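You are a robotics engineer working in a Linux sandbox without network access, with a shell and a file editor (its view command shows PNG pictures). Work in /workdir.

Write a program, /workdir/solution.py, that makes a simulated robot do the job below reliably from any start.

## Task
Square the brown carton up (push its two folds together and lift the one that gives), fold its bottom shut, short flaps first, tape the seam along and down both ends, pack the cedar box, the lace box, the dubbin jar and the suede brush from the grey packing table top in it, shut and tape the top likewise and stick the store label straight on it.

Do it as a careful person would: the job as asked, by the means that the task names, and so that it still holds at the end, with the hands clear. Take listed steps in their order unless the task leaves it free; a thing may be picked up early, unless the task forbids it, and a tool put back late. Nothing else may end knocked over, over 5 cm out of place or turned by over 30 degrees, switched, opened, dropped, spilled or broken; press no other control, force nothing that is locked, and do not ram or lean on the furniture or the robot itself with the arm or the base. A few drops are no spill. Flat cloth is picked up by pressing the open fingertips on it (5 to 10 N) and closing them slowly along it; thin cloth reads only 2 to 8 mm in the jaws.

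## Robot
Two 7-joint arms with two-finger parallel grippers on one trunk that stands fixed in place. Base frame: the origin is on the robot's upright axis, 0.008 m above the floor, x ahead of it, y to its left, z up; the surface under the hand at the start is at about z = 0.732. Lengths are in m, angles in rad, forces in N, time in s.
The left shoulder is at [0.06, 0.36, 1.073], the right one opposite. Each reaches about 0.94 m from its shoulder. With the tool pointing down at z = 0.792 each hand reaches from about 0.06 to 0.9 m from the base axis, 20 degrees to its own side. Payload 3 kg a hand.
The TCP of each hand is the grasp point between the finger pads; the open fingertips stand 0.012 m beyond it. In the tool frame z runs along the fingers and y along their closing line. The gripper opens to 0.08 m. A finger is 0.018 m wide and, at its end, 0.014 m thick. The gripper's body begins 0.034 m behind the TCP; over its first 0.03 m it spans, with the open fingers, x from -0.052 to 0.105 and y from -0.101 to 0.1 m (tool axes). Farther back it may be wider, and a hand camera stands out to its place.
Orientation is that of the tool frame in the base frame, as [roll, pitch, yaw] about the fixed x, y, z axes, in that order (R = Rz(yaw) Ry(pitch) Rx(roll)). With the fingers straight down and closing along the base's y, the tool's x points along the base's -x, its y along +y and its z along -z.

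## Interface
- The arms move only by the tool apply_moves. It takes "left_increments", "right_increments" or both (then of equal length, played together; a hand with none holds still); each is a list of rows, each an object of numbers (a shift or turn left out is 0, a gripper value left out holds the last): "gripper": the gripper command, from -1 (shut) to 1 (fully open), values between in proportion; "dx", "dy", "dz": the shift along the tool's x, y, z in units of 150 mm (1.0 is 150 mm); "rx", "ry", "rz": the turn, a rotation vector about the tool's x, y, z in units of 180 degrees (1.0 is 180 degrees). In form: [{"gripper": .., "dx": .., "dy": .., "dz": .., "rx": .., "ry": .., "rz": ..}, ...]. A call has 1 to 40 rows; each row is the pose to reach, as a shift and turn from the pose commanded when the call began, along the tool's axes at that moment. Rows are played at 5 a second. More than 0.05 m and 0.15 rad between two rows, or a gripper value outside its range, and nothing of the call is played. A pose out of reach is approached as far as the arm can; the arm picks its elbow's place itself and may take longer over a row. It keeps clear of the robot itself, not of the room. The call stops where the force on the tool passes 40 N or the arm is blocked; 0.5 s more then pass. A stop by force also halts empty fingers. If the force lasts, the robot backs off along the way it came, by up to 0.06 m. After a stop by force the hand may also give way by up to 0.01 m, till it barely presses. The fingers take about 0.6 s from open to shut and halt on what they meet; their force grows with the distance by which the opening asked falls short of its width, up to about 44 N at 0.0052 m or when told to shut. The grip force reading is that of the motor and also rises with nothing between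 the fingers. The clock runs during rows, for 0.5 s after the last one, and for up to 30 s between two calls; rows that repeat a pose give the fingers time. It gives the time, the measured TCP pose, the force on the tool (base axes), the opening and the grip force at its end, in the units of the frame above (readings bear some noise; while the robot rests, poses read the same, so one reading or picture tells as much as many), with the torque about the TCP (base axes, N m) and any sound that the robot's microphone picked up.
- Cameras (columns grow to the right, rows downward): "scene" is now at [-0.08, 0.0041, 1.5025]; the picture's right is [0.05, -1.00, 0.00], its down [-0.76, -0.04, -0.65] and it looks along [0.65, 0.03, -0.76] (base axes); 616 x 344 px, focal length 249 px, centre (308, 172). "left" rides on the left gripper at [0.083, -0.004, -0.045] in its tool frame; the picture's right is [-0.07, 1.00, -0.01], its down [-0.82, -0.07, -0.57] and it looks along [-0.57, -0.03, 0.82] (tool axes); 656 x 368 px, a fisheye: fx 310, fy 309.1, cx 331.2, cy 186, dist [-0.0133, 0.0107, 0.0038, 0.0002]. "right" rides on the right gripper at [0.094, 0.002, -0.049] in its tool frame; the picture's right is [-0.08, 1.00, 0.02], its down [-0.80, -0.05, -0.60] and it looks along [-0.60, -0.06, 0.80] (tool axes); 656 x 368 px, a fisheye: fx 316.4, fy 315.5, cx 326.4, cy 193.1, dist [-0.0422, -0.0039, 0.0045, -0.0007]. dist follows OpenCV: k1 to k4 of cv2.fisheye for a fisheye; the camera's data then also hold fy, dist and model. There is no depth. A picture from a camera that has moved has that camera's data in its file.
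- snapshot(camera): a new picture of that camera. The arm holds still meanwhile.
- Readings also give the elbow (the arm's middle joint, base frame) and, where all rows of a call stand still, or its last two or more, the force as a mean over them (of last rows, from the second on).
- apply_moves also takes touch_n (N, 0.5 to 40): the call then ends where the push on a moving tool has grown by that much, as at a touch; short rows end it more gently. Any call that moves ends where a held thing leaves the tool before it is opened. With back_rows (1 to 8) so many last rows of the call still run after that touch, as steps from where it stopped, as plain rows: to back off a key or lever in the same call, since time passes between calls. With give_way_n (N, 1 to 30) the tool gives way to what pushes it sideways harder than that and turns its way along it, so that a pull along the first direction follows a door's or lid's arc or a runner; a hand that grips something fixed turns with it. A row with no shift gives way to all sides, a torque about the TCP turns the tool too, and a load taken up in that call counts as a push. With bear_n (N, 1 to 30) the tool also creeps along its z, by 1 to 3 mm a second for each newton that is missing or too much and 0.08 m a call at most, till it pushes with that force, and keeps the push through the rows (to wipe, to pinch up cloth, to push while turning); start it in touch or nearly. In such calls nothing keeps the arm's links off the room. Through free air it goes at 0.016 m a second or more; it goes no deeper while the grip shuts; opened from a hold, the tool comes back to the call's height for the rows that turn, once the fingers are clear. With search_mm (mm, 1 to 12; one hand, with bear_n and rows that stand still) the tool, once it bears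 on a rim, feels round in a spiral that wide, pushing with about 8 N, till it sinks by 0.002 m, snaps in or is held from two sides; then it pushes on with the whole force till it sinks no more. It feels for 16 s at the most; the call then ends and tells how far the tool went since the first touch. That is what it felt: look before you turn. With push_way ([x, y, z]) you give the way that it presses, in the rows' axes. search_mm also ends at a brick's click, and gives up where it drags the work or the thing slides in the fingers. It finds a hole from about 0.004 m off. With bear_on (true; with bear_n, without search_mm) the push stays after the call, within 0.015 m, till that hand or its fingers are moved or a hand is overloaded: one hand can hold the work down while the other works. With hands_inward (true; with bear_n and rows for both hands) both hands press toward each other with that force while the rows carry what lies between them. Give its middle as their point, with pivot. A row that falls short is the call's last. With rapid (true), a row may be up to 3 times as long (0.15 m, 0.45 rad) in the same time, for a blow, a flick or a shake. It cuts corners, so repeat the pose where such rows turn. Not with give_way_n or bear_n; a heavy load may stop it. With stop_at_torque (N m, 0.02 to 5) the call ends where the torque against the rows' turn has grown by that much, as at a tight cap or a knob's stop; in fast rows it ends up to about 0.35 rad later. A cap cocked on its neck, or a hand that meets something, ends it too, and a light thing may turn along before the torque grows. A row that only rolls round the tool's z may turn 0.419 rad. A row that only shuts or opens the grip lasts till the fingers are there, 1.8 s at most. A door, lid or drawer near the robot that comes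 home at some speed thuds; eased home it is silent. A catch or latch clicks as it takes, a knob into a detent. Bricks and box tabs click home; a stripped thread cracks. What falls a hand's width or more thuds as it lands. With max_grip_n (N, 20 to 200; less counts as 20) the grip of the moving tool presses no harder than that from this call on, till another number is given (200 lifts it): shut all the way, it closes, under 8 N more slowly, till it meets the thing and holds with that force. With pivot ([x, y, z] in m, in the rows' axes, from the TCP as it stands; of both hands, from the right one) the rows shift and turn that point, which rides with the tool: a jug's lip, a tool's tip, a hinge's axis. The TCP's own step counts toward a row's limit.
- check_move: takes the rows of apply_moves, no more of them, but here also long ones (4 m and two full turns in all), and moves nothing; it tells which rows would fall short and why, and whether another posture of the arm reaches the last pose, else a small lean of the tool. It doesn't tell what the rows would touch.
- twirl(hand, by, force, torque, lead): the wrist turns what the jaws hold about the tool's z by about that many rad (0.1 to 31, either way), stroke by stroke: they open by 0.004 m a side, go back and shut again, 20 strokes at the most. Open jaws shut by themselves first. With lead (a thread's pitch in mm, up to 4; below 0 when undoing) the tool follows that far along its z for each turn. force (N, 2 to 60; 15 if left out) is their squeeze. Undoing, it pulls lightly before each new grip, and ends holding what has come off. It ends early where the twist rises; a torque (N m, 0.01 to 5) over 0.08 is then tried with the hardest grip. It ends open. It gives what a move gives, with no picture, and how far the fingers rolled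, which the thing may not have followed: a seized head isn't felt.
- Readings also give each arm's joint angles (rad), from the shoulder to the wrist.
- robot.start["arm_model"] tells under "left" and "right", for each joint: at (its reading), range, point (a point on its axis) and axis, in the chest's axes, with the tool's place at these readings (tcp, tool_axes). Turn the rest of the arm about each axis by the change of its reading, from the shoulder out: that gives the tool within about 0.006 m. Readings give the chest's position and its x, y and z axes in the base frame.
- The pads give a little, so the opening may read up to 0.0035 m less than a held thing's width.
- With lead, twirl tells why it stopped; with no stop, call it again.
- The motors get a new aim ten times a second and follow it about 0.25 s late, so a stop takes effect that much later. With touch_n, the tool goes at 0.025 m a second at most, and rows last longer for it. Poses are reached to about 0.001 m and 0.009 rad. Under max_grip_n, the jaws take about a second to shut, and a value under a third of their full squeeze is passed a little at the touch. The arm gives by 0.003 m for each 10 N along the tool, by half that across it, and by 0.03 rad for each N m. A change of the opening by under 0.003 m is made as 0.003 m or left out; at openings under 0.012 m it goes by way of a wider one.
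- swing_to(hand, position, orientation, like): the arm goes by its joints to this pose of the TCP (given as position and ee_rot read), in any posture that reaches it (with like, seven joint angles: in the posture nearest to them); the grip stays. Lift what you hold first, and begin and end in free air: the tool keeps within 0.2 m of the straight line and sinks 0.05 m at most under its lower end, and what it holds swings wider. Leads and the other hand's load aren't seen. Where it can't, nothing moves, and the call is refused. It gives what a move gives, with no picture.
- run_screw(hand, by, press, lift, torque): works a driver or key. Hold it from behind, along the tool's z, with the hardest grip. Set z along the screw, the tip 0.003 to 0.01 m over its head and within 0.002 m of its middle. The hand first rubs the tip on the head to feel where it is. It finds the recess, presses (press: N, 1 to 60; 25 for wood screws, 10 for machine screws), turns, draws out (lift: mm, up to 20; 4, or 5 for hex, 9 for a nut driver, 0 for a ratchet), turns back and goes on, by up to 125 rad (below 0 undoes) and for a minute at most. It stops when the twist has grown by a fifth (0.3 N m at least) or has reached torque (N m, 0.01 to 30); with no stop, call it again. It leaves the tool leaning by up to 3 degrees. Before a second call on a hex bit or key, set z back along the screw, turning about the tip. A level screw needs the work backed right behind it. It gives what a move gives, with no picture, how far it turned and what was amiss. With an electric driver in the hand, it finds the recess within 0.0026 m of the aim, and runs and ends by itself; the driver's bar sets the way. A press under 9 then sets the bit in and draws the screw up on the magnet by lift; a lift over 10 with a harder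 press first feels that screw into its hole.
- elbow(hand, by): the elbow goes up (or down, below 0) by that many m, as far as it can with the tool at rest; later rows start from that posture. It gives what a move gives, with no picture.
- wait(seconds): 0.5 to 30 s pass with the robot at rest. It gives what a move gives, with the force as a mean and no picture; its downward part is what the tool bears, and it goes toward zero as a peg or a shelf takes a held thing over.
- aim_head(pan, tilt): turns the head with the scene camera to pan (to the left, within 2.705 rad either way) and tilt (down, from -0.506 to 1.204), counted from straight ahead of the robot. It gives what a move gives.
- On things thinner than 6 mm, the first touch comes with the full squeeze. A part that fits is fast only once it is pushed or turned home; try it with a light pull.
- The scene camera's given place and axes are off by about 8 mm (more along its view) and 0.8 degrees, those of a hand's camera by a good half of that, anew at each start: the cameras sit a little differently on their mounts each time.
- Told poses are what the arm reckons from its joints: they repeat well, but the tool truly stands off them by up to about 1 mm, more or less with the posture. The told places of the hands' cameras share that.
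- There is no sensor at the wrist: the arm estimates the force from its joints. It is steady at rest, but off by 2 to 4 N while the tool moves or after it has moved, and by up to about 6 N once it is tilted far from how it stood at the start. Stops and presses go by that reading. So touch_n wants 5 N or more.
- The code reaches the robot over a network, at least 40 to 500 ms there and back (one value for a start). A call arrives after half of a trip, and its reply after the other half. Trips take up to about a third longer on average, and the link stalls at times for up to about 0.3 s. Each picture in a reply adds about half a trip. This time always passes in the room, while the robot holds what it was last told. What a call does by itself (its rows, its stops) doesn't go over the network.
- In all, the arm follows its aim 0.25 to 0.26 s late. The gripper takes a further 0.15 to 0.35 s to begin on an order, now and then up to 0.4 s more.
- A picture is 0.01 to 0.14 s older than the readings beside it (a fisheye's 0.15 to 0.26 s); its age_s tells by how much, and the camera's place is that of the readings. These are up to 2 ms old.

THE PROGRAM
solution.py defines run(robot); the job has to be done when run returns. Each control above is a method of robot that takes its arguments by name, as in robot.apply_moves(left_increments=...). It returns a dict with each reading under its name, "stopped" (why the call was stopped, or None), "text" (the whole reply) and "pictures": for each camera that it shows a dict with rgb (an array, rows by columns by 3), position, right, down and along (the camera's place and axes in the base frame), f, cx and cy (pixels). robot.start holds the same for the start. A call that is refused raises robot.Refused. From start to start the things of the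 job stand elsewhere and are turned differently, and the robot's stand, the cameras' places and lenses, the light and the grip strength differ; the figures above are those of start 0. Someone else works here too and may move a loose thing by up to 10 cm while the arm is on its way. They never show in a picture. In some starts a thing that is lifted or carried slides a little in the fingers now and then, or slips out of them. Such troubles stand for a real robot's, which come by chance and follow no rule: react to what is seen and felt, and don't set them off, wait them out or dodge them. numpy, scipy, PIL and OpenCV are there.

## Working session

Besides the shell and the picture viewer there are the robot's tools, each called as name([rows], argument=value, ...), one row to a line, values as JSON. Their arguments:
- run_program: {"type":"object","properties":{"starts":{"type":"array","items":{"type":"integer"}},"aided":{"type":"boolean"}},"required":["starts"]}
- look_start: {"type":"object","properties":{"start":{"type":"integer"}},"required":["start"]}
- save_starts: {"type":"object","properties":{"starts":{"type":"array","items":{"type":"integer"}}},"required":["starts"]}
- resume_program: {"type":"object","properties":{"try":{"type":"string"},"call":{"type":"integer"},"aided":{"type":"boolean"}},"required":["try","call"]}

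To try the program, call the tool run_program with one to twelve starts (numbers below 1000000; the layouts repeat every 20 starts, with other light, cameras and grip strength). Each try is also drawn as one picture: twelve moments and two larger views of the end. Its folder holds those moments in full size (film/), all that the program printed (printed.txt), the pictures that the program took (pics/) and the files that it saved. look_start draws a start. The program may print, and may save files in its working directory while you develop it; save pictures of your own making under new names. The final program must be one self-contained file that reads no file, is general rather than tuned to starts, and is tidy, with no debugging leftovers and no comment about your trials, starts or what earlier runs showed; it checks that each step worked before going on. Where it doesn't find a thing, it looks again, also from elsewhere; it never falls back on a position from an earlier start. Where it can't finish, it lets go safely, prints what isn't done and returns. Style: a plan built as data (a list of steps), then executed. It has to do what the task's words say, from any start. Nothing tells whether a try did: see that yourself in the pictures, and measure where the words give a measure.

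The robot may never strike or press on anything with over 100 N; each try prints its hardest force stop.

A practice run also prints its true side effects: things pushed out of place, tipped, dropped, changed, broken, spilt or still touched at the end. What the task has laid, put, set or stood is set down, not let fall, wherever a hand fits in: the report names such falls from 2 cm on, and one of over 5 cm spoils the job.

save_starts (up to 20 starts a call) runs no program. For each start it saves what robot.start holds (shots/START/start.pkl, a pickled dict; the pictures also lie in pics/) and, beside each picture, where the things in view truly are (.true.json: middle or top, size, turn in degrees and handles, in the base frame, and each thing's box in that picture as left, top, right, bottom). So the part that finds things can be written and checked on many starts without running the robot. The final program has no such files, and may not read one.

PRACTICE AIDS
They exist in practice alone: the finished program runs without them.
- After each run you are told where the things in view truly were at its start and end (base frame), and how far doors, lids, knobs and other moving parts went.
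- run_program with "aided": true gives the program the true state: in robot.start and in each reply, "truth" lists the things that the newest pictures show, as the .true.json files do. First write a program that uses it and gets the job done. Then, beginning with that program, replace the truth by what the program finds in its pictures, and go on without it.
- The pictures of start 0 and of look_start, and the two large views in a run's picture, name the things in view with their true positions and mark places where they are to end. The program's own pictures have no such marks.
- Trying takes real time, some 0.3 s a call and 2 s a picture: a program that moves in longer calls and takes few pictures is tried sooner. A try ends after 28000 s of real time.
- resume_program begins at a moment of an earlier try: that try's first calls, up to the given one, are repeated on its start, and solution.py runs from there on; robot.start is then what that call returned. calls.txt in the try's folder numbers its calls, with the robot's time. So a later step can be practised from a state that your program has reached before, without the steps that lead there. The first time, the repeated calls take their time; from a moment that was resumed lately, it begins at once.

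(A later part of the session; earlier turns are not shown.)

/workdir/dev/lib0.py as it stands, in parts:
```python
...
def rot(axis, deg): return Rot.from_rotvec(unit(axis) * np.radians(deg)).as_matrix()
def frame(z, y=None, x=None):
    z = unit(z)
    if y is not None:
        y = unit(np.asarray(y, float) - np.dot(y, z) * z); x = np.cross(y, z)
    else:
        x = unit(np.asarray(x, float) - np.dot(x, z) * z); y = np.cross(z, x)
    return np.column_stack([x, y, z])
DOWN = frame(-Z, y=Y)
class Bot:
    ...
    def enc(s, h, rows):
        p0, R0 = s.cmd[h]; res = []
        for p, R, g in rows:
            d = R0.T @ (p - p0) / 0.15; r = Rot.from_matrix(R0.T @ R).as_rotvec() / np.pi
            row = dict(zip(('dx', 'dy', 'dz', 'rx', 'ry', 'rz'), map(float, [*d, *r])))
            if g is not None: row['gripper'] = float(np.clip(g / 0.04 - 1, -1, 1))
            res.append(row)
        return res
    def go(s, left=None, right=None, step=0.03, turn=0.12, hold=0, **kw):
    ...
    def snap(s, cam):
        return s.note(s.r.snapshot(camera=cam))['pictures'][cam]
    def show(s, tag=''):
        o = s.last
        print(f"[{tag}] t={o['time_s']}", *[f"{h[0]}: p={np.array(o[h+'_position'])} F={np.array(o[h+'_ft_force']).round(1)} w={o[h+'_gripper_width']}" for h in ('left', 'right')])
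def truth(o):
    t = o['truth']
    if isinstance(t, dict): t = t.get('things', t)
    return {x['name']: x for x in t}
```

View /tmp/a.png

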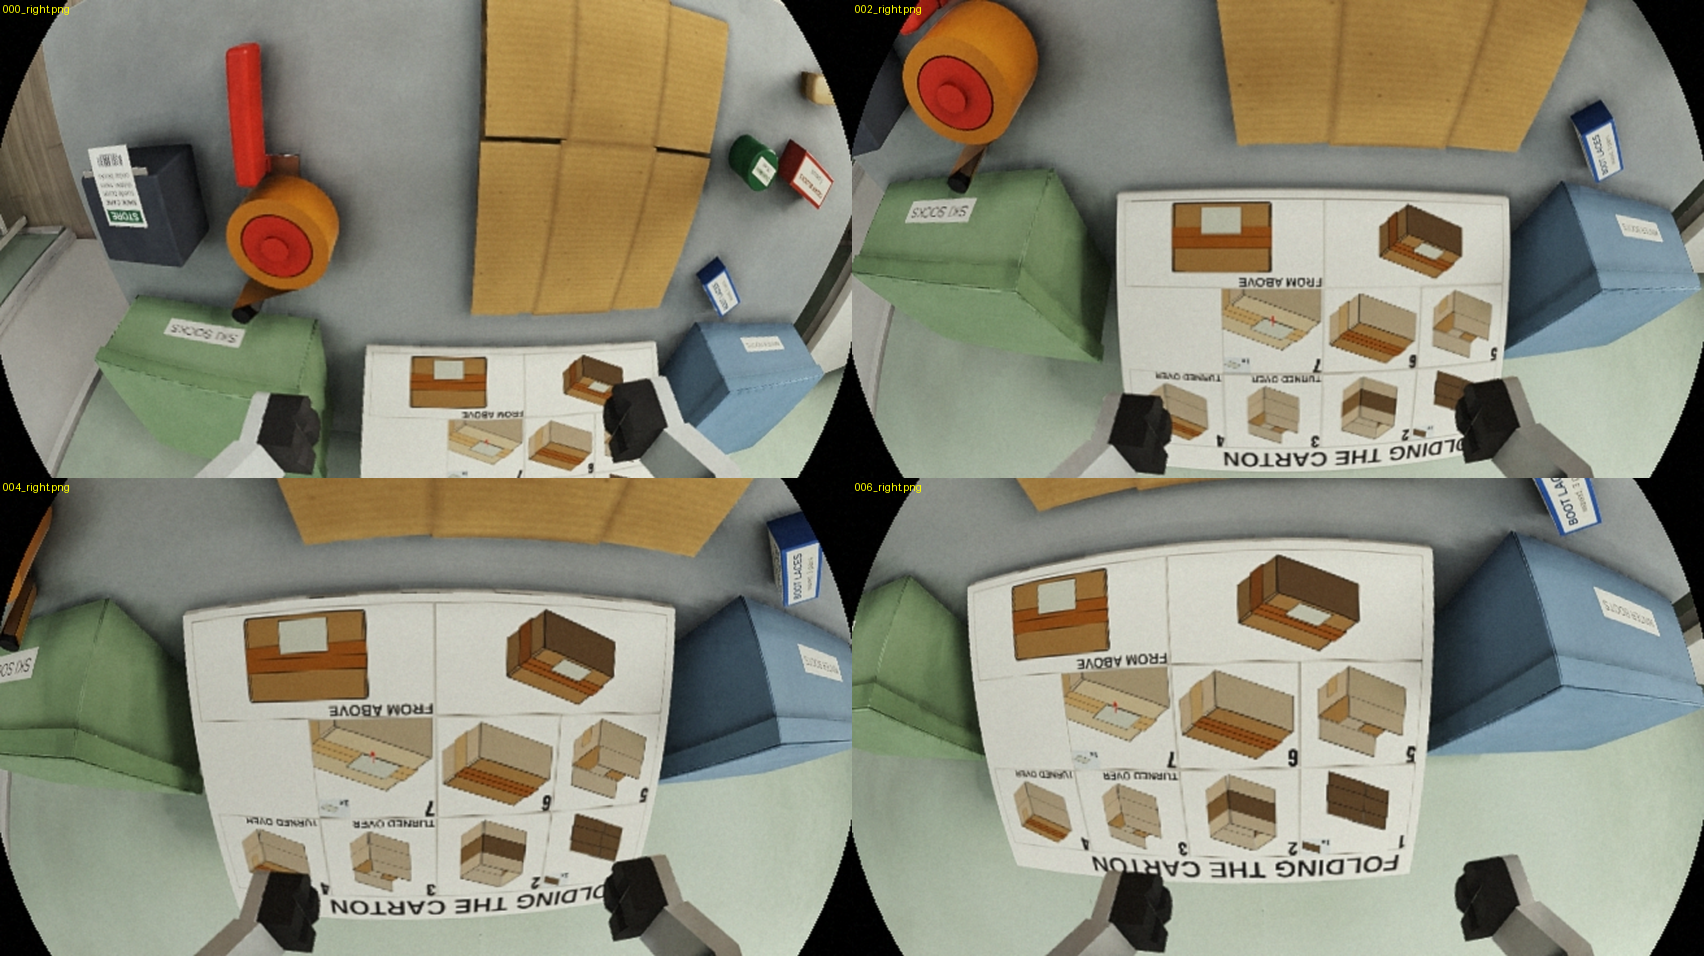

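View /tmp/b.png

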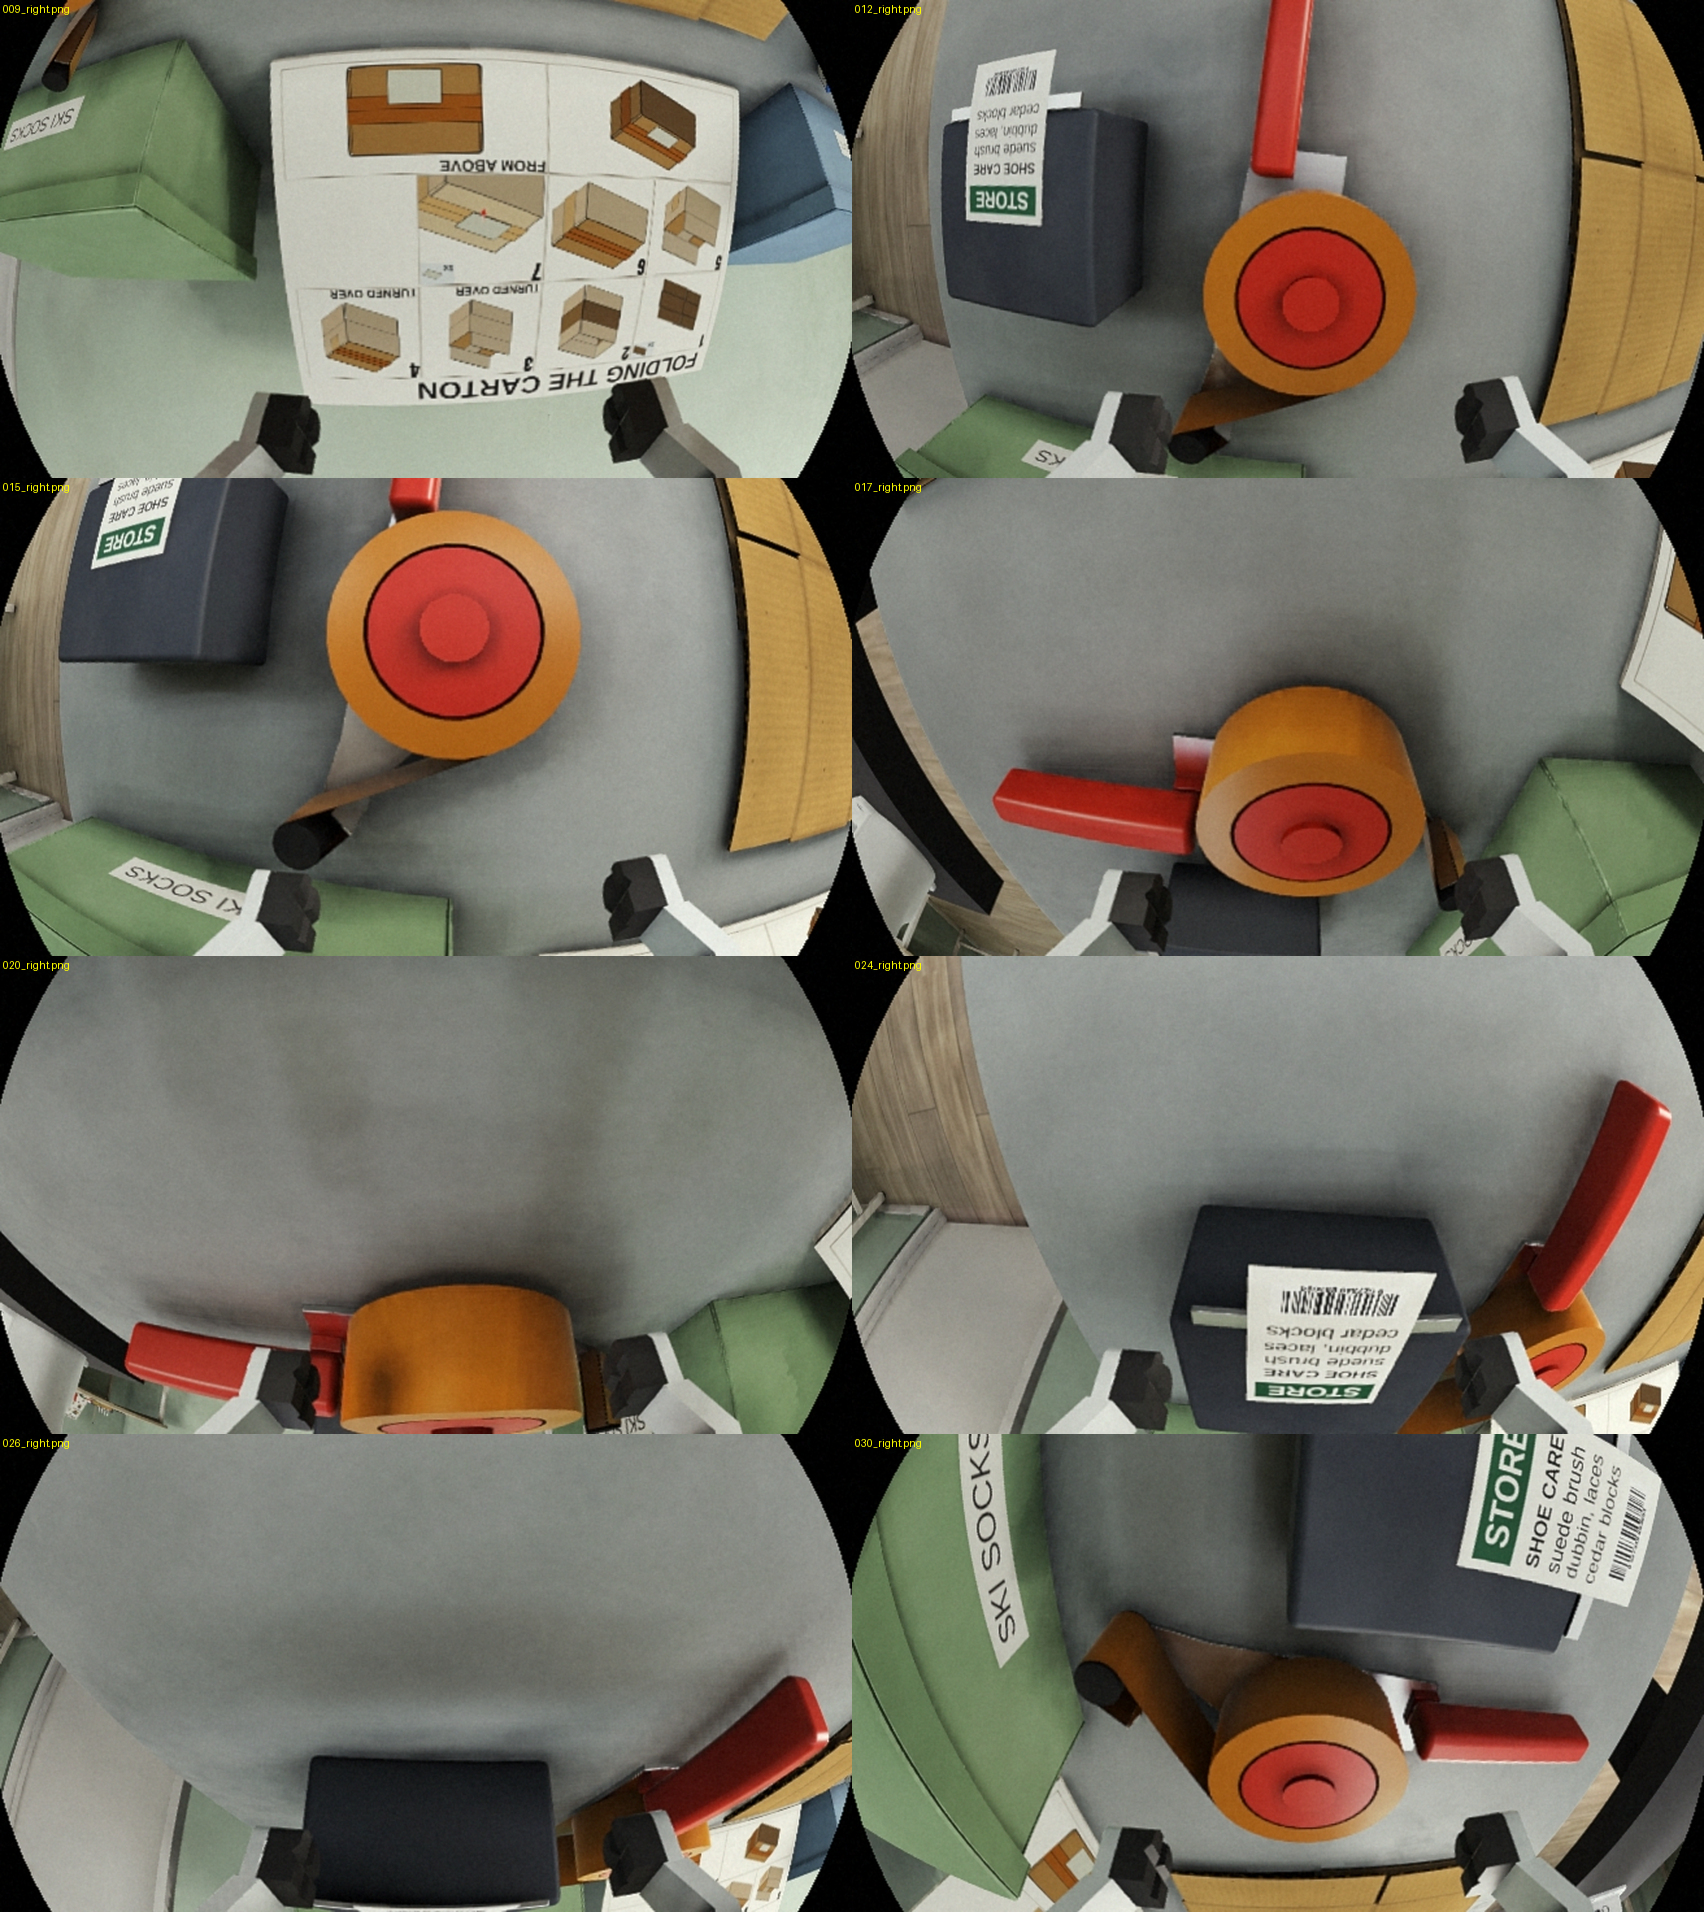

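```bash
cd /workdir; P=runs/002_start0/pics; python3 -c "
from PIL import Image
a=Image.open('$P/004_right.png').crop((130,80,530,340)).rotate(180).resize((1400,910),Image.BICUBIC)
b=Image.open('$P/015_right.png').crop((190,180,390,320)).resize((700,490),Image.BICUBIC).point(lambda v:min(255,int(255*(v/255)**0.6)))
c=Image.open('$P/030_right.png').crop((150,120,350,260)).resize((700,490),Image.BICUBIC).point(lambda v:min(255,int(255*(v/255)**0.6)))
W=Image.new('RGB',(1400,1400)); W.paste(a,(0,0)); W.paste(b,(0,910)); W.paste(c,(700,910)); W.save('/tmp/a.png')
"
```

```text
(no output)
```

View /tmp/a.png

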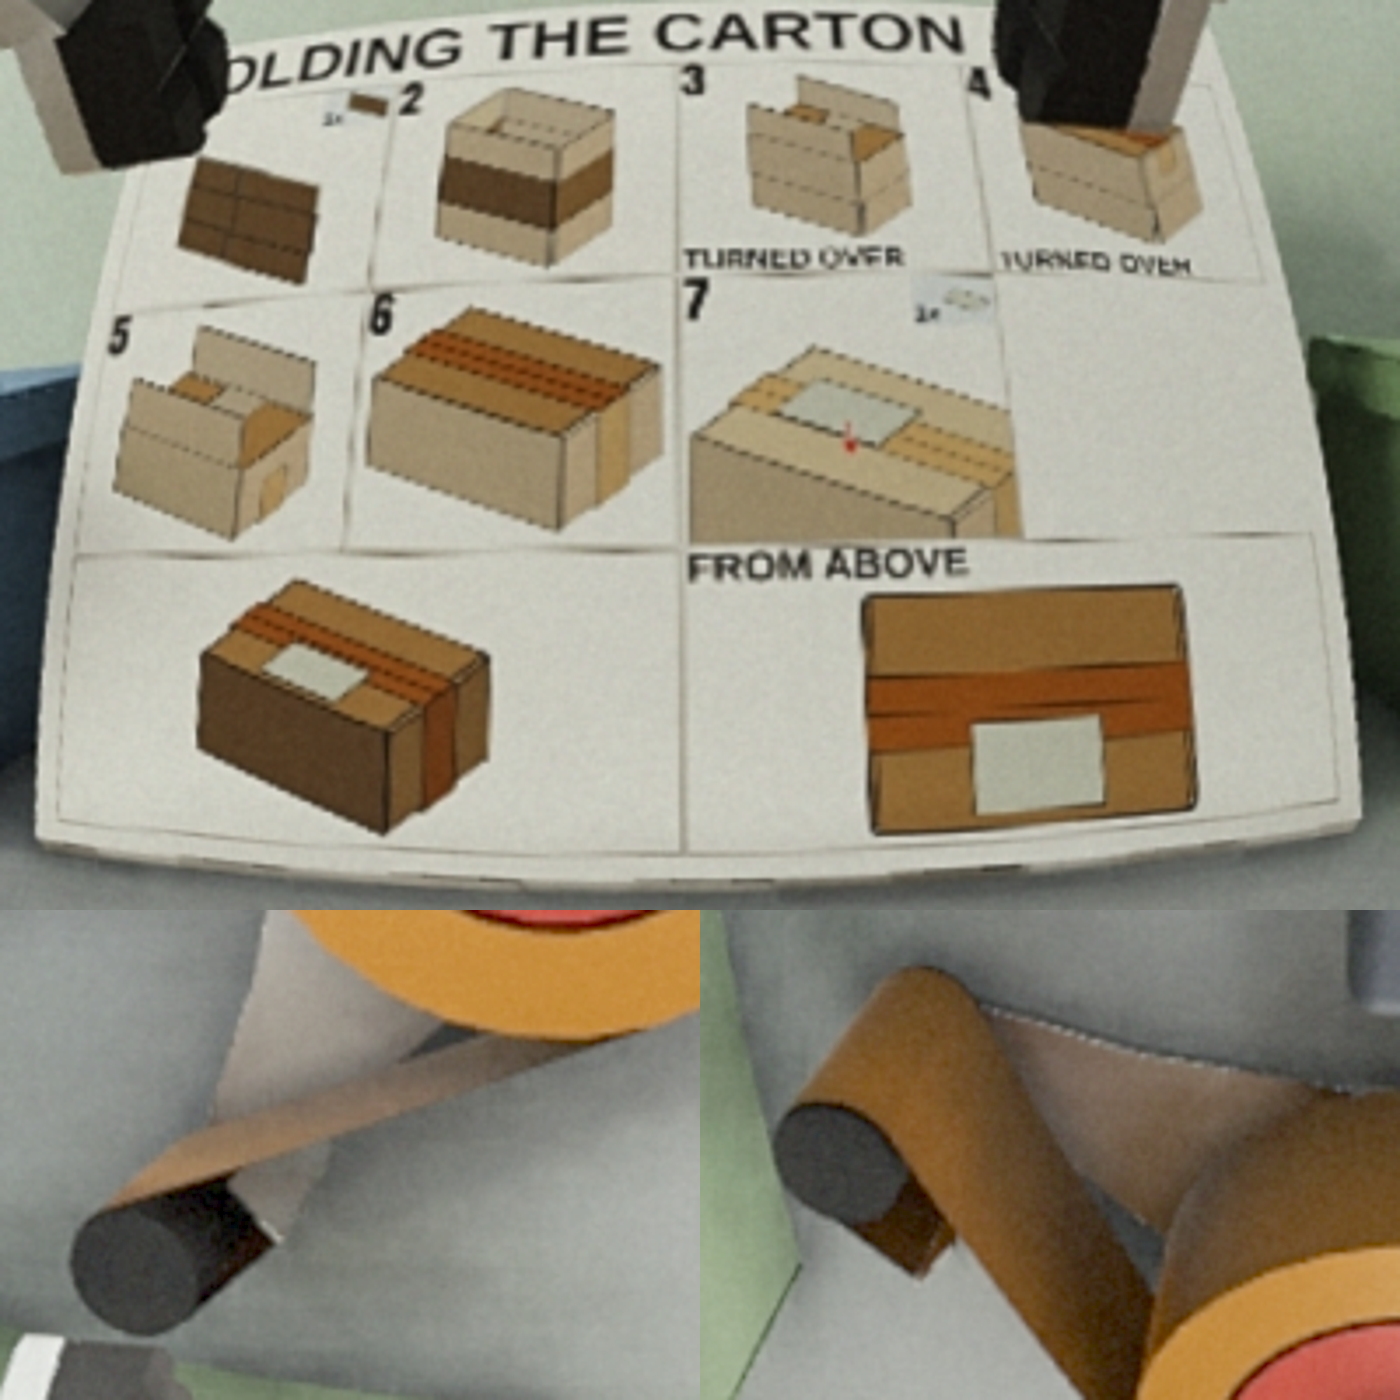

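```bash
cd /workdir/dev && cat >> lib0.py <<'EOF'
def allt(b, cams=('scene',)):
    d = {}
    for c in cams:
        b.snap(c); d.update(truth(b.last))
    return d
def angles(d):
    s = ' '.join(f"{''.join(w[0] for w in k.split()[2:])}={v['now']:.0f}" for k, v in sorted(d.items()) if 'now' in v)
    c = d.get('brown carton')
    return s + (f" | carton {c['centre']} yaw {c['yaw']} tilt {c['tilt']} size {c['size']}" if c else '')
EOF
cat > e2.py <<'EOF'
def run(robot):
    b = Bot(robot); T = truth(robot.start)
    for k, v in T.items():
        if 'now' in v: print(k, v)
    c = T['brown carton']; zt = c['foot_top_z'][0]
    u = rot(Z, c['yaw']) @ X; v = np.cross(Z, u)
    A = np.array(c['centre']) - 0.11 * u; A[2] = zt     # fold that stays
    B = A + 0.37 * u
    tl = 40
    # camera (tool +x) up and outwards
    RL = frame(u * np.sin(np.radians(tl)) - Z * np.cos(np.radians(tl)), x=-v)
    RR = frame(-u * np.sin(np.radians(tl)) - Z * np.cos(np.radians(tl)), x=-v)
    RL = frame(RL[:, 2], x=-u); RR = frame(RR[:, 2], x=u)
    def tcp(tip, R): return tip - 0.012 * R[:, 2]
    h = 0.008
    b.go(left=[(tcp(A - 0.03 * u + 0.12 * Z, RL), RL, 0)], right=[(tcp(B + 0.03 * u + 0.12 * Z, RR), RR, 0)]); b.show('above')
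    b.go(left=[(tcp(A - 0.02 * u + h * Z, RL), RL, 0)], right=[(tcp(B + 0.02 * u + h * Z, RR), RR, 0)], step=0.015); b.show('down')
    print(angles(allt(b, ('scene', 'left', 'right'))))
    b.go(left=[(tcp(A - 0.007 * u + h * Z, RL), RL, 0)], right=[(tcp(B + 0.007 * u + h * Z, RR), RR, 0)], step=0.005, hold=2); b.show('in')
    for d, z in ((0.004, 0), (0.001, 0), (-0.002, 0), (-0.003, 0.01), (-0.005, 0.02), (-0.01, 0.04), (-0.025, 0.06), (-0.05, 0.08), (-0.08, 0.09), (-0.11, 0.1), (-0.14, 0.1)):
        b.go(right=[(tcp(B + d * u + (h + z) * Z, RR), RR, 0)], step=0.005, hold=2); b.show(f'{d} {z}')
        print('     ', angles(allt(b)))
    allt(b, ('left', 'right'))
    b.go(right=[(tcp(B - 0.05 * u + 0.11 * Z, RR), RR, 0)], step=0.01, hold=5); b.show('back')
    print('     ', angles(allt(b)))
    robot.wait(seconds=10)
    print('     ', angles(allt(b)))
EOF
cat lib0.py e2.py > ../solution.py
```

```text
(no output)
```

run_program(starts=[16], aided=true)

```text
start 16: the program ran to its end; ended at 55 s after 34 calls; force stops 4, the hardest at 50 N; side effects: none; picture: runs/003_start16/film.png
truly, at the start (base frame, m): brown carton middle [0.573, 0.106, 0.75], turned -81.0 degrees; cedar box middle [0.597, 0.357, 0.766], turned -94.0 degrees; brown carton inside top [0.529, 0.099, 0.827], turned -81.0 degrees; lace box middle [0.707, 0.281, 0.761], turned -54.0 degrees; dubbin jar middle [0.385, 0.531, 0.77], turned -122.0 degrees; suede brush middle [0.428, 0.329, 0.764], turned 116.0 degrees; store label middle [0.609, -0.449, 0.823], turned -43.0 degrees; brown carton back bottom flap middle [0.51, -0.056, 0.759], turned to 0.0 degrees (shut 90.0, open 0.0); brown carton back wall middle [0.598, -0.042, 0.759], turned to 178.0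 degrees (shut 90.0, open 0.0); brown carton front bottom flap middle [0.486, 0.092, 0.75], turned to 0.0 degrees (shut 90.0, open 0.0); brown carton back top flap middle [0.685, -0.027, 0.759], turned to 0.0 degrees (shut 90.0, open 0.0); brown carton left bottom flap middle [0.484, 0.127, 0.756], turned to 0.0 degrees (shut 90.0, open 0.0); brown carton left wall middle [0.568, 0.141, 0.756], turned to 2.0 degrees (shut 90.0, open 0.0); red tape gun middle [0.638, -0.219, 0.777], turned -6.0 degrees; brown carton front top flap middle [0.661, 0.121, 0.75], turned to 0.0 degrees (shut 90.0, open 0.0); brown carton left top flap middle [0.652, 0.155, 0.756], turned to 0.0 degrees (shut 90.0, open 0.0)
truly, at the end (base frame, m): brown carton middle [0.573, 0.106, 0.75], turned -81.0 degrees; cedar box middle [0.597, 0.357, 0.766], turned -94.0 degrees; brown carton inside top [0.529, 0.099, 0.827], turned -81.0 degrees; lace box middle [0.707, 0.281, 0.761], turned -54.0 degrees; dubbin jar middle [0.385, 0.531, 0.77], turned -122.0 degrees; suede brush middle [0.428, 0.329, 0.764], turned 116.0 degrees; store label middle [0.609, -0.449, 0.823], turned -43.0 degrees; brown carton left wall middle [0.568, 0.141, 0.756], turned to 2.0 degrees (shut 90.0, open 0.0); brown carton right wall middle [0.603, -0.076, 0.753], turned to 2.0 degrees (shut 90.0, open 0.0); brown carton left top flap middle [0.652, 0.155, 0.756], turned to 0.0 degrees (shut 90.0, open 0.0); brown carton left bottom flap middle [0.484, 0.127, 0.756], turned to 0.0 degrees (shut 90.0, open 0.0); brown carton back wall middle [0.598, -0.042, 0.759], turned to 178.0 degrees (shut 90.0, open 0.0); brown carton right bottom flap middle [0.52, -0.09, 0.753], turned to -0.0 degrees (shut 90.0, open 0.0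); brown carton right top flap middle [0.687, -0.062, 0.753], turned to -0.0 degrees (shut 90.0, open 0.0); brown carton front top flap middle [0.661, 0.121, 0.75], turned to 0.0 degrees (shut 90.0, open 0.0); brown carton back bottom flap middle [0.51, -0.056, 0.759], turned to 0.0 degrees (shut 90.0, open 0.0)
truly, parts that move: brown carton back bottom flap turns from 90 (shut) to 0 (open) degrees: 0 at the start, 0 to 0 on the way, 0 at the end; brown carton back wall turns from 90 (shut) to 0 (open) degrees: 178 at the start, 178 to 178 on the way, 178 at the end; brown carton front bottom flap turns from 90 (shut) to 0 (open) degrees: 0 at the start, 0 to 0 on the way, 0 at the end; brown carton back top flap turns from 90 (shut) to 0 (open) degrees: 0 at the start, 0 to 0 on the way, 0 at the end; brown carton left bottom flap turns from 90 (shut) to 0 (open) degrees: 0 at the start, 0 to 0 on the way, 0 at the end; brown carton left wall turns from 90 (shut) to 0 (open) degrees: 2 at the start, 2 to 2 on the way, 2 at the end; brown carton front top flap turns from 90 (shut) to 0 (open) degrees: 0 at the start, 0 to 0 on the way, 0 at the end; brown carton left top flap turns from 90 (shut) to 0 (open) degrees: 0 at the start, 0 to 0 on the way, 0 at the end
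arton [0.573, 0.106, 0.75] yaw -81.0 tilt 0 size [0.22, 0.101, 0.004]
[-0.003 0.01] t=18.2 l: p=[0.5529 0.2321 0.7707] F=[ 1.5 -1.7  1.6] w=0.0 r: p=[ 0.6211 -0.1561  0.7843] F=[ 9.1  2.6 23.5] w=0.0
      bbf=0 btf=0 bw=178 ftf=0 lbf=0 ltf=0 lw=2 rw=2 | carton [0.573, 0.106, 0.75] yaw -81.0 tilt 0 size [0.22, 0.101, 0.004]
[-0.005 0.02] t=20.4 l: p=[0.5531 0.2321 0.7706] F=[ 0.7 -2.   1.8] w=0.0 r: p=[ 0.6161 -0.1548  0.7856] F=[ 4.8 -0.3  7. ] w=0.0
      bbf=0 btf=0 bw=178 ftf=0 lbf=0 ltf=0 lw=2 rw=2 | carton [0.573, 0.106, 0.75] yaw -81.0 tilt 0 size [0.22, 0.101, 0.004]
[-0.01 0.04] t=23.1 l: p=[0.5531 0.232  0.7706] F=[ 0.8 -2.1  2.2] w=0.0 r: p=[ 0.6143 -0.1501  0.8042] F=[1.1 0.1 1.8] w=0.0
      bbf=0 btf=0 bw=178 ftf=0 lbf=0 ltf=0 lw=2 rw=2 | carton [0.573, 0.106, 0.75] yaw -81.0 tilt 0 size [0.22, 0.101, 0.004]
[-0.025 0.06] t=25.7 l: p=[0.5531 0.232  0.7706] F=[ 1.  -2.2  1.8] w=0.0 r: p=[ 0.6118 -0.1353  0.8245] F=[ 1.4 -1.1 -0.5] w=0.0
      bbf=0 btf=0 bw=178 ftf=0 lbf=0 ltf=0 lw=2 rw=2 | carton [0.573, 0.106, 0.75] yaw -81.0 tilt 0 size [0.22, 0.101, 0.004]
[-0.05 0.08] t=28.7 l: p=[0.5531 0.232  0.7706] F=[ 0.9 -1.9  2. ] w=0.0 r: p=[ 0.6089 -0.1111  0.8452] F=[ 1.6 -1.3  1. ] w=0.0
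      bbf=0 btf=0 bw=178 ftf=0 lbf=0 ltf=0 lw=2 rw=2 | carton [0.573, 0.106, 0.75] yaw -81.0 tilt 0 size [0.22, 0.101, 0.004]
[-0.08 0.09] t=31.7 l: p=[0.5532 0.232  0.7706] F=[ 1.1 -2.1  1.7] w=0.0 r: p=[ 0.6041 -0.0816  0.8556] F=[ 1.1 -1.9  0.9] w=0.0
      bbf=0 btf=0 bw=178 fbf=0 ftf=0 lbf=0 ltf=0 lw=2 rw=2 | carton [0.573, 0.106, 0.75] yaw -81.0 tilt 0 size [0.22, 0.101, 0.004]
[-0.11 0.1] t=34.7 l: p=[0.5531 0.232  0.7706] F=[ 1.  -2.4  2.4] w=0.0 r: p=[ 0.5997 -0.0519  0.8664] F=[ 2.4 -1.7  1.3] w=0.0
      bbf=0 btf=0 bw=178 fbf=0 ftf=0 lbf=0 ltf=0 lw=2 rw=2 | carton [0.573, 0.106, 0.75] yaw -81.0 tilt 0 size [0.22, 0.101, 0.004]
[-0.14 0.1] t=37.7 l: p=[0.5531 0.232  0.7706] F=[ 0.8 -2.2  2.3] w=0.0 r: p=[ 0.5947 -0.0227  0.8662] F=[ 1.9 -1.7  0.9] w=0.0
      bbf=0 btf=0 bw=178 fbf=0 ftf=0 lbf=0 ltf=0 lw=2 rw=2 | carton [0.573, 0.106, 0.75] yaw -81.0 tilt 0 size [0.22, 0.101, 0.004]
[back] t=42.8 l: p=[0.5532 0.232  0.7706] F=[ 1.  -2.2  1.9] w=0.0 r: p=[ 0.6086 -0.1114  0.867 ] F=[1.2 0.1 0.9] w=0.0
      bbf=0 btf=0 bw=178 fbf=0 ftf=0 lbf=0 ltf=0 lw=2 | carton [0.573, 0.106, 0.75] yaw -81.0 tilt 0 size [0.22, 0.101, 0.004]
      bbf=0 btf=0 bw=178 fbf=0 ftf=0 lbf=0 ltf=0 lw=2 | carton [0.573, 0.106, 0.75] yaw -81.0 tilt 0 size [0.22, 0.101, 0.004]
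```

```bash
cd /workdir; head -30 runs/003_start16/printed.txt | cut -c1-330; python3 -c "
from PIL import Image; print(Image.open('runs/003_start16/film.png').size, Image.open('runs/003_start16/film/00_0s.png').size)"
```

```text
brown carton back bottom flap {'name': 'brown carton back bottom flap', 'centre': [0.51, -0.056, 0.759], 'handles': [[0.486, -0.096, 0.759]], 'moves': 'turns', 'axis': [0.16, -0.99, 0.0], 'pivot': [0.548, -0.05, 0.759], 'now': 0.0, 'shut_open': [90.0, 0.0]}
brown carton back wall {'name': 'brown carton back wall', 'centre': [0.598, -0.042, 0.759], 'moves': 'turns', 'axis': [-0.99, -0.16, 0.0], 'pivot': [0.616, -0.15, 0.757], 'now': 178.0, 'shut_open': [90.0, 0.0]}
brown carton front bottom flap {'name': 'brown carton front bottom flap', 'centre': [0.486, 0.092, 0.75], 'handles': [[0.451, 0.122, 0.75]], 'moves': 'turns', 'axis': [-0.16, 0.99, 0.0], 'pivot': [0.523, 0.098, 0.75], 'now': 0.0, 'shut_open': [90.0, 0.0]}
brown carton back top flap {'name': 'brown carton back top flap', 'centre': [0.685, -0.027, 0.759], 'handles': [[0.715, -0.022, 0.759]], 'moves': 'turns', 'axis': [-0.16, 0.99, 0.0], 'pivot': [0.648, -0.033, 0.759], 'now': 0.0, 'shut_open': [90.0, 0.0]}
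brown carton left bottom flap {'name': 'brown carton left bottom flap', 'centre': [0.484, 0.127, 0.756], 'handles': [[0.458, 0.099, 0.757]], 'moves': 'turns', 'axis': [0.16, -0.99, 0.03], 'pivot': [0.522, 0.133, 0.756], 'now': 0.0, 'shut_open': [90.0, 0.0]}
brown carton left wall {'name': 'brown carton left wall', 'centre': [0.568, 0.141, 0.756], 'moves': 'turns', 'axis': [-0.99, -0.16, 0.0], 'pivot': [0.58, 0.067, 0.757], 'now': 2.0, 'shut_open': [90.0, 0.0]}
brown carton front top flap {'name': 'brown carton front top flap', 'centre': [0.661, 0.121, 0.75], 'handles': [[0.69, 0.126, 0.75]], 'moves': 'turns', 'axis': [0.16, -0.99, 0.0], 'pivot': [0.623, 0.115, 0.75], 'now': 0.0, 'shut_open': [90.0, 0.0]}
brown carton left top flap {'name': 'brown carton left top flap', 'centre': [0.652, 0.155, 0.756], 'handles': [[0.681, 0.16, 0.756]], 'moves': 'turns', 'axis': [-0.16, 0.99, -0.03], 'pivot': [0.614, 0.149, 0.756], 'now': 0.0, 'shut_open': [90.0, 0.0]}
[above] t=3.9 l: p=[0.5499 0.2517 0.8777] F=[ 3.1 -0.7  1.5] w=0.0 r: p=[ 0.6195 -0.188   0.8775] F=[ 1.3 -0.4  1.4] w=0.0
  !! left stopped stopped in row 8 (right hand): the force on the tool passed its limit at 40 N (the readings are from after the stop); the commanded pose is now the measured one err [0.    0.003 0.029] 0.001 
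  !! right stopped stopped in row 8 (right hand): the force on the tool passed its limit at 40 N (the readings are from after the stop); the commanded pose is now the measured one err [ 0.0033 -0.001   0.0354] 0.011 
[down] t=6.2 l: p=[0.5515 0.245  0.7942] F=[ 1.8 -1.1  0.1] w=0.0 r: p=[ 0.6213 -0.1792  0.8006] F=[2.6 0.5 1.1] w=0.0101
bbf=0 btf=0 bw=178 fbf=0 ftf=0 lbf=0 ltf=0 lw=2 rw=2 | carton [0.573, 0.106, 0.75] yaw -81.0 tilt 0 size [0.22, 0.101, 0.004]
  !! left stopped stopped in row 9 (right hand): the force on the tool passed its limit at 50 N (the readings are from after the stop); the commanded pose is now the measured one err [0.0004 0.0031 0.0052] 0.018 
  !! right stopped stopped in row 9 (right hand): the force on the tool passed its limit at 50 N (the readings are from after the stop); the commanded pose is now the measured one err [ 0.0048 -0.0024  0.0196] 0.055 
[in] t=10.0 l: p=[0.5539 0.2323 0.7704] F=[1.7 0.2 0.7] w=0.0 r: p=[ 0.6208 -0.1677  0.7848] F=[ 2.6 -0.4  0.8] w=0.0
  !! right stopped None err [0.0047 0.0011 0.0169] 0.046 
[0.004 0] t=12.2 l: p=[0.5525 0.2325 0.7709] F=[1.6 0.1 0.6] w=0.0 r: p=[ 0.6202 -0.1613  0.7821] F=[ 0.7  3.7 35.1] w=0.0
      bbf=0 btf=0 bw=178 fbf=0 lbf=0 ltf=0 lw=2 rw=2 | carton [0.573, 0.106, 0.75] yaw -81.0 tilt 0 size [0.22, 0.101, 0.004]
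  !! right stopped stopped in row 2 (right hand): the force on the tool passed its limit at 47 N (the readings are from after the stop); the commanded pose is now the measured one err [ 0.0064 -0.0021  0.0176] 0.062 
[0.001 0] t=13.8 l: p=[0.553  0.2322 0.7709] F=[2.1 0.1 0.8] w=0.0 r: p=[ 0.6214 -0.1615  0.7828] F=[ 2.5 -0.2  4.6] w=0.0
      bbf=0 btf=0 bw=178 ftf=0 lbf=0 ltf=0 lw=2 rw=2 | carton [0.573, 0.106, 0.75] yaw -81.0 tilt 0 size [0.22, 0.101, 0.004]
  !! right stopped stopped in row 6 (right hand): the force on the tool passed its limit at 40 N (the readings are from after the stop); the commanded pose is now the measured one err [ 0.0065 -0.0001  0.0176] 0.059 
[-0.002 0] t=16.0 l: p=[0.5532 0.232  0.7705] F=[ 1.9 -0.5  0.4] w=0.0 r: p=[ 0.6211 -0.1565  0.7828] F=[1.3 1.5 5. ] w=0.0
      bbf=0 btf=0 bw=178 ftf=0 lbf=0 ltf=0 lw=2 rw=2 | carton [0.573, 0.106, 0.75] yaw -81.0 tilt 0 size [0.22, 0.101, 0.004]
[-0.003 0.01] t=18.2 l: p=[0.5529 0.2321 0.7707] F=[ 1.5 -1.7  1.6] w=0.0 r: p=[ 0.6211 -0.1561  0.7843] F=[ 9.1  2.6 23.5] w=0.0
      bbf=0 btf=0 bw=178 ftf=0 lbf=0 ltf=0 lw=2 rw=2 | carton [0.573, 0.106, 0.75] yaw -81.0 tilt 0 size [0.22, 0.101, 0.004]
[-0.005 0.02] t=20.4 l: p=[0.5531 0.2321 0.7706] F=[ 0.7 -2.   1.8] w=0.0 r: p=[ 0.6161 -0.1548  0.7856] F=[ 4.8 -0.3  7. ] w=0.0
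      bbf=0 btf=0 bw=178 ftf=0 lbf=0 ltf=0 lw=2 rw=2 | carton [0.573, 0.106, 0.75] yaw -81.0 tilt 0 size [0.22, 0.101, 0.004]
[-0.01 0.04] t=23.1 l: p=[0.5531 0.232  0.7706] F=[ 0.8 -2.1  2.2] w=0.0 r: p=[ 0.6143 -0.1501  0.8042] F=[1.1 0.1 1.8] w=0.0
(1280, 1000) (640, 400)
```

View /workdir/runs/003_start16/film.png

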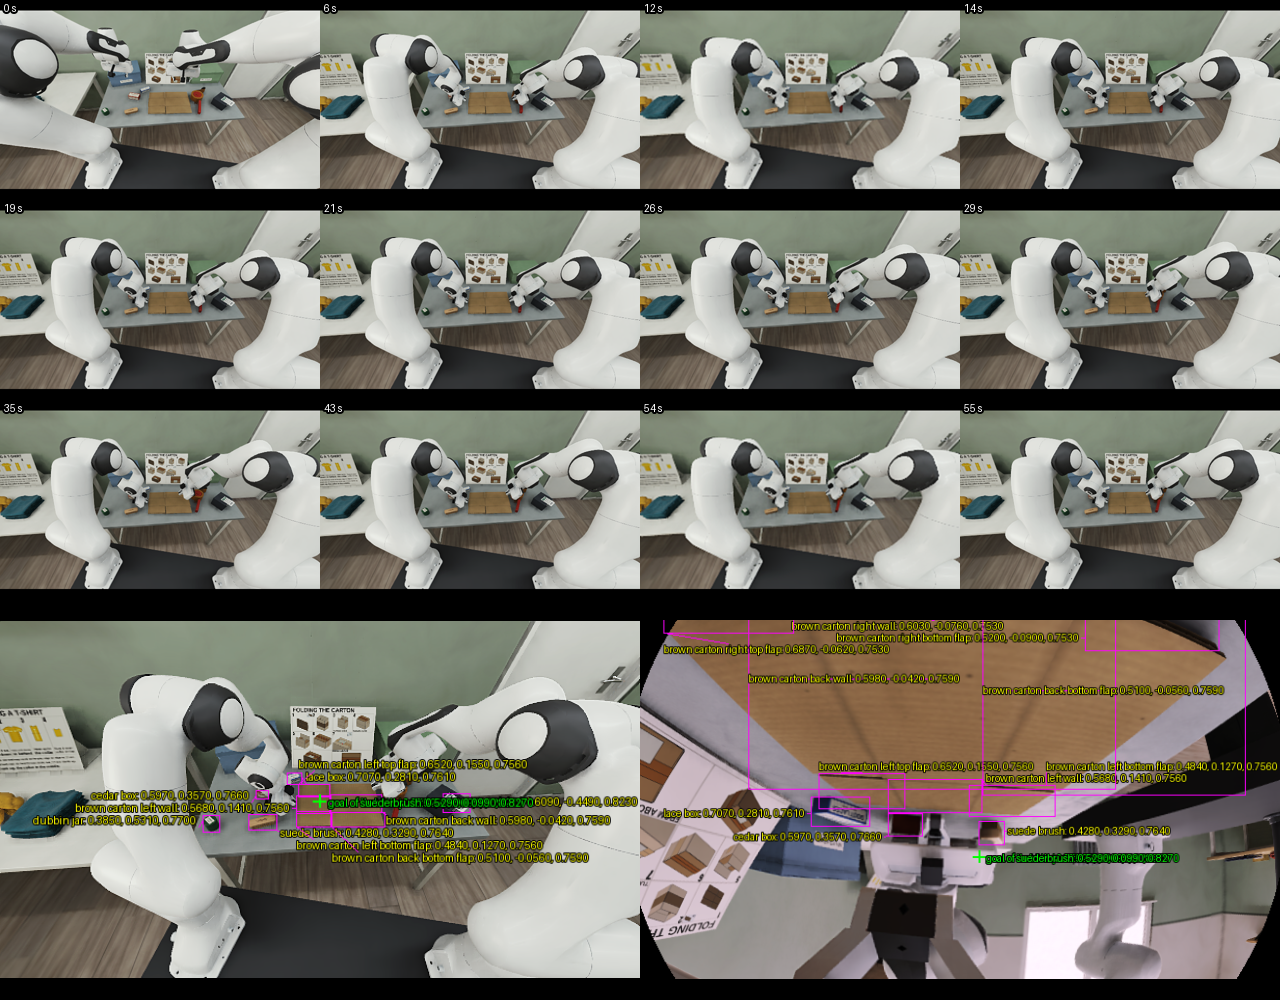

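```bash
cd /workdir/dev && cat > e3.py <<'EOF'
def run(robot):
    b = Bot(robot)
    # right camera looking level toward +y
    R = rot(Z, 90) @ rot(Y, -54) @ DOWN
    b.go(right=[([0.5, -0.15, 1.05], R)], left=[([0.5, 0.3, 1.05], DOWN)])
    b.go(right=[([0.5, -0.10, 1.0], R)], left=[([0.5, 0.14, 1.0], DOWN)])
    p = b.snap('right'); b.show(); print(p['position'], p['along'])
    b.go(left=[([0.5, 0.14, 1.0], rot(Z, 90) @ DOWN)]); b.snap('right'); b.show()
    b.go(left=[([0.5, 0.14, 1.0], rot(Z, -90) @ DOWN, 0)], hold=4); b.snap('right'); b.show()
    b.go(left=[([0.5, 0.2, 1.06], rot(X, -90) @ rot(Z, -90) @ DOWN, 0.08)]); b.snap('right'); b.show()
    b.go(left=[([0.5, 0.02, 1.04], rot(X, -90) @ rot(Z, -90) @ DOWN, 0.08)]); b.snap('right'); b.show()
    b.go(left=[([0.5, 0.14, 1.02], rot(Z, -90) @ DOWN, 0.0)]); 
    b.go(left=[([0.5, -0.0, 1.03], rot(Z, -90) @ DOWN, 0.0)]); b.snap('right'); b.show()
    b.go(left=[([0.5, 0.14, 1.03], DOWN, 0.0)], right=[([0.5, -0.14, 1.03], DOWN, 0.0)]); b.show()
    def chk(**k):
        o = robot.check_move(**k); print(o['text'][:600]); return o
    o = chk(left_increments=b.enc('left', [(np.array([0.5, 0.14 - 0.01 * i, 1.03]), DOWN, None) for i in range(1, 15)]))
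    print(o.keys())
    b.go(left=[([0.5, 0.2, 1.03], rot(Z, -90) @ DOWN, 0.0)], right=[([0.5, -0.14, 1.03], rot(Z, 90) @ DOWN, 0.0)]); b.show()
    chk(left_increments=b.enc('left', [(np.array([0.5, 0.2 - 0.01 * i, 1.03]), rot(Z, -90) @ DOWN, None) for i in range(1, 35)]))
    b.go(left=[([0.5, 0.2, 1.03], rot(Z, 90) @ DOWN, 0.0)], right=[([0.5, -0.14, 1.03], rot(Z, -90) @ DOWN, 0.0)]); b.show()
    chk(left_increments=b.enc('left', [(np.array([0.5, 0.2 - 0.01 * i, 1.03]), rot(Z, 90) @ DOWN, None) for i in range(1, 35)]))
EOF
cat lib0.py e3.py > ../solution.py
```

```text
(no output)
```

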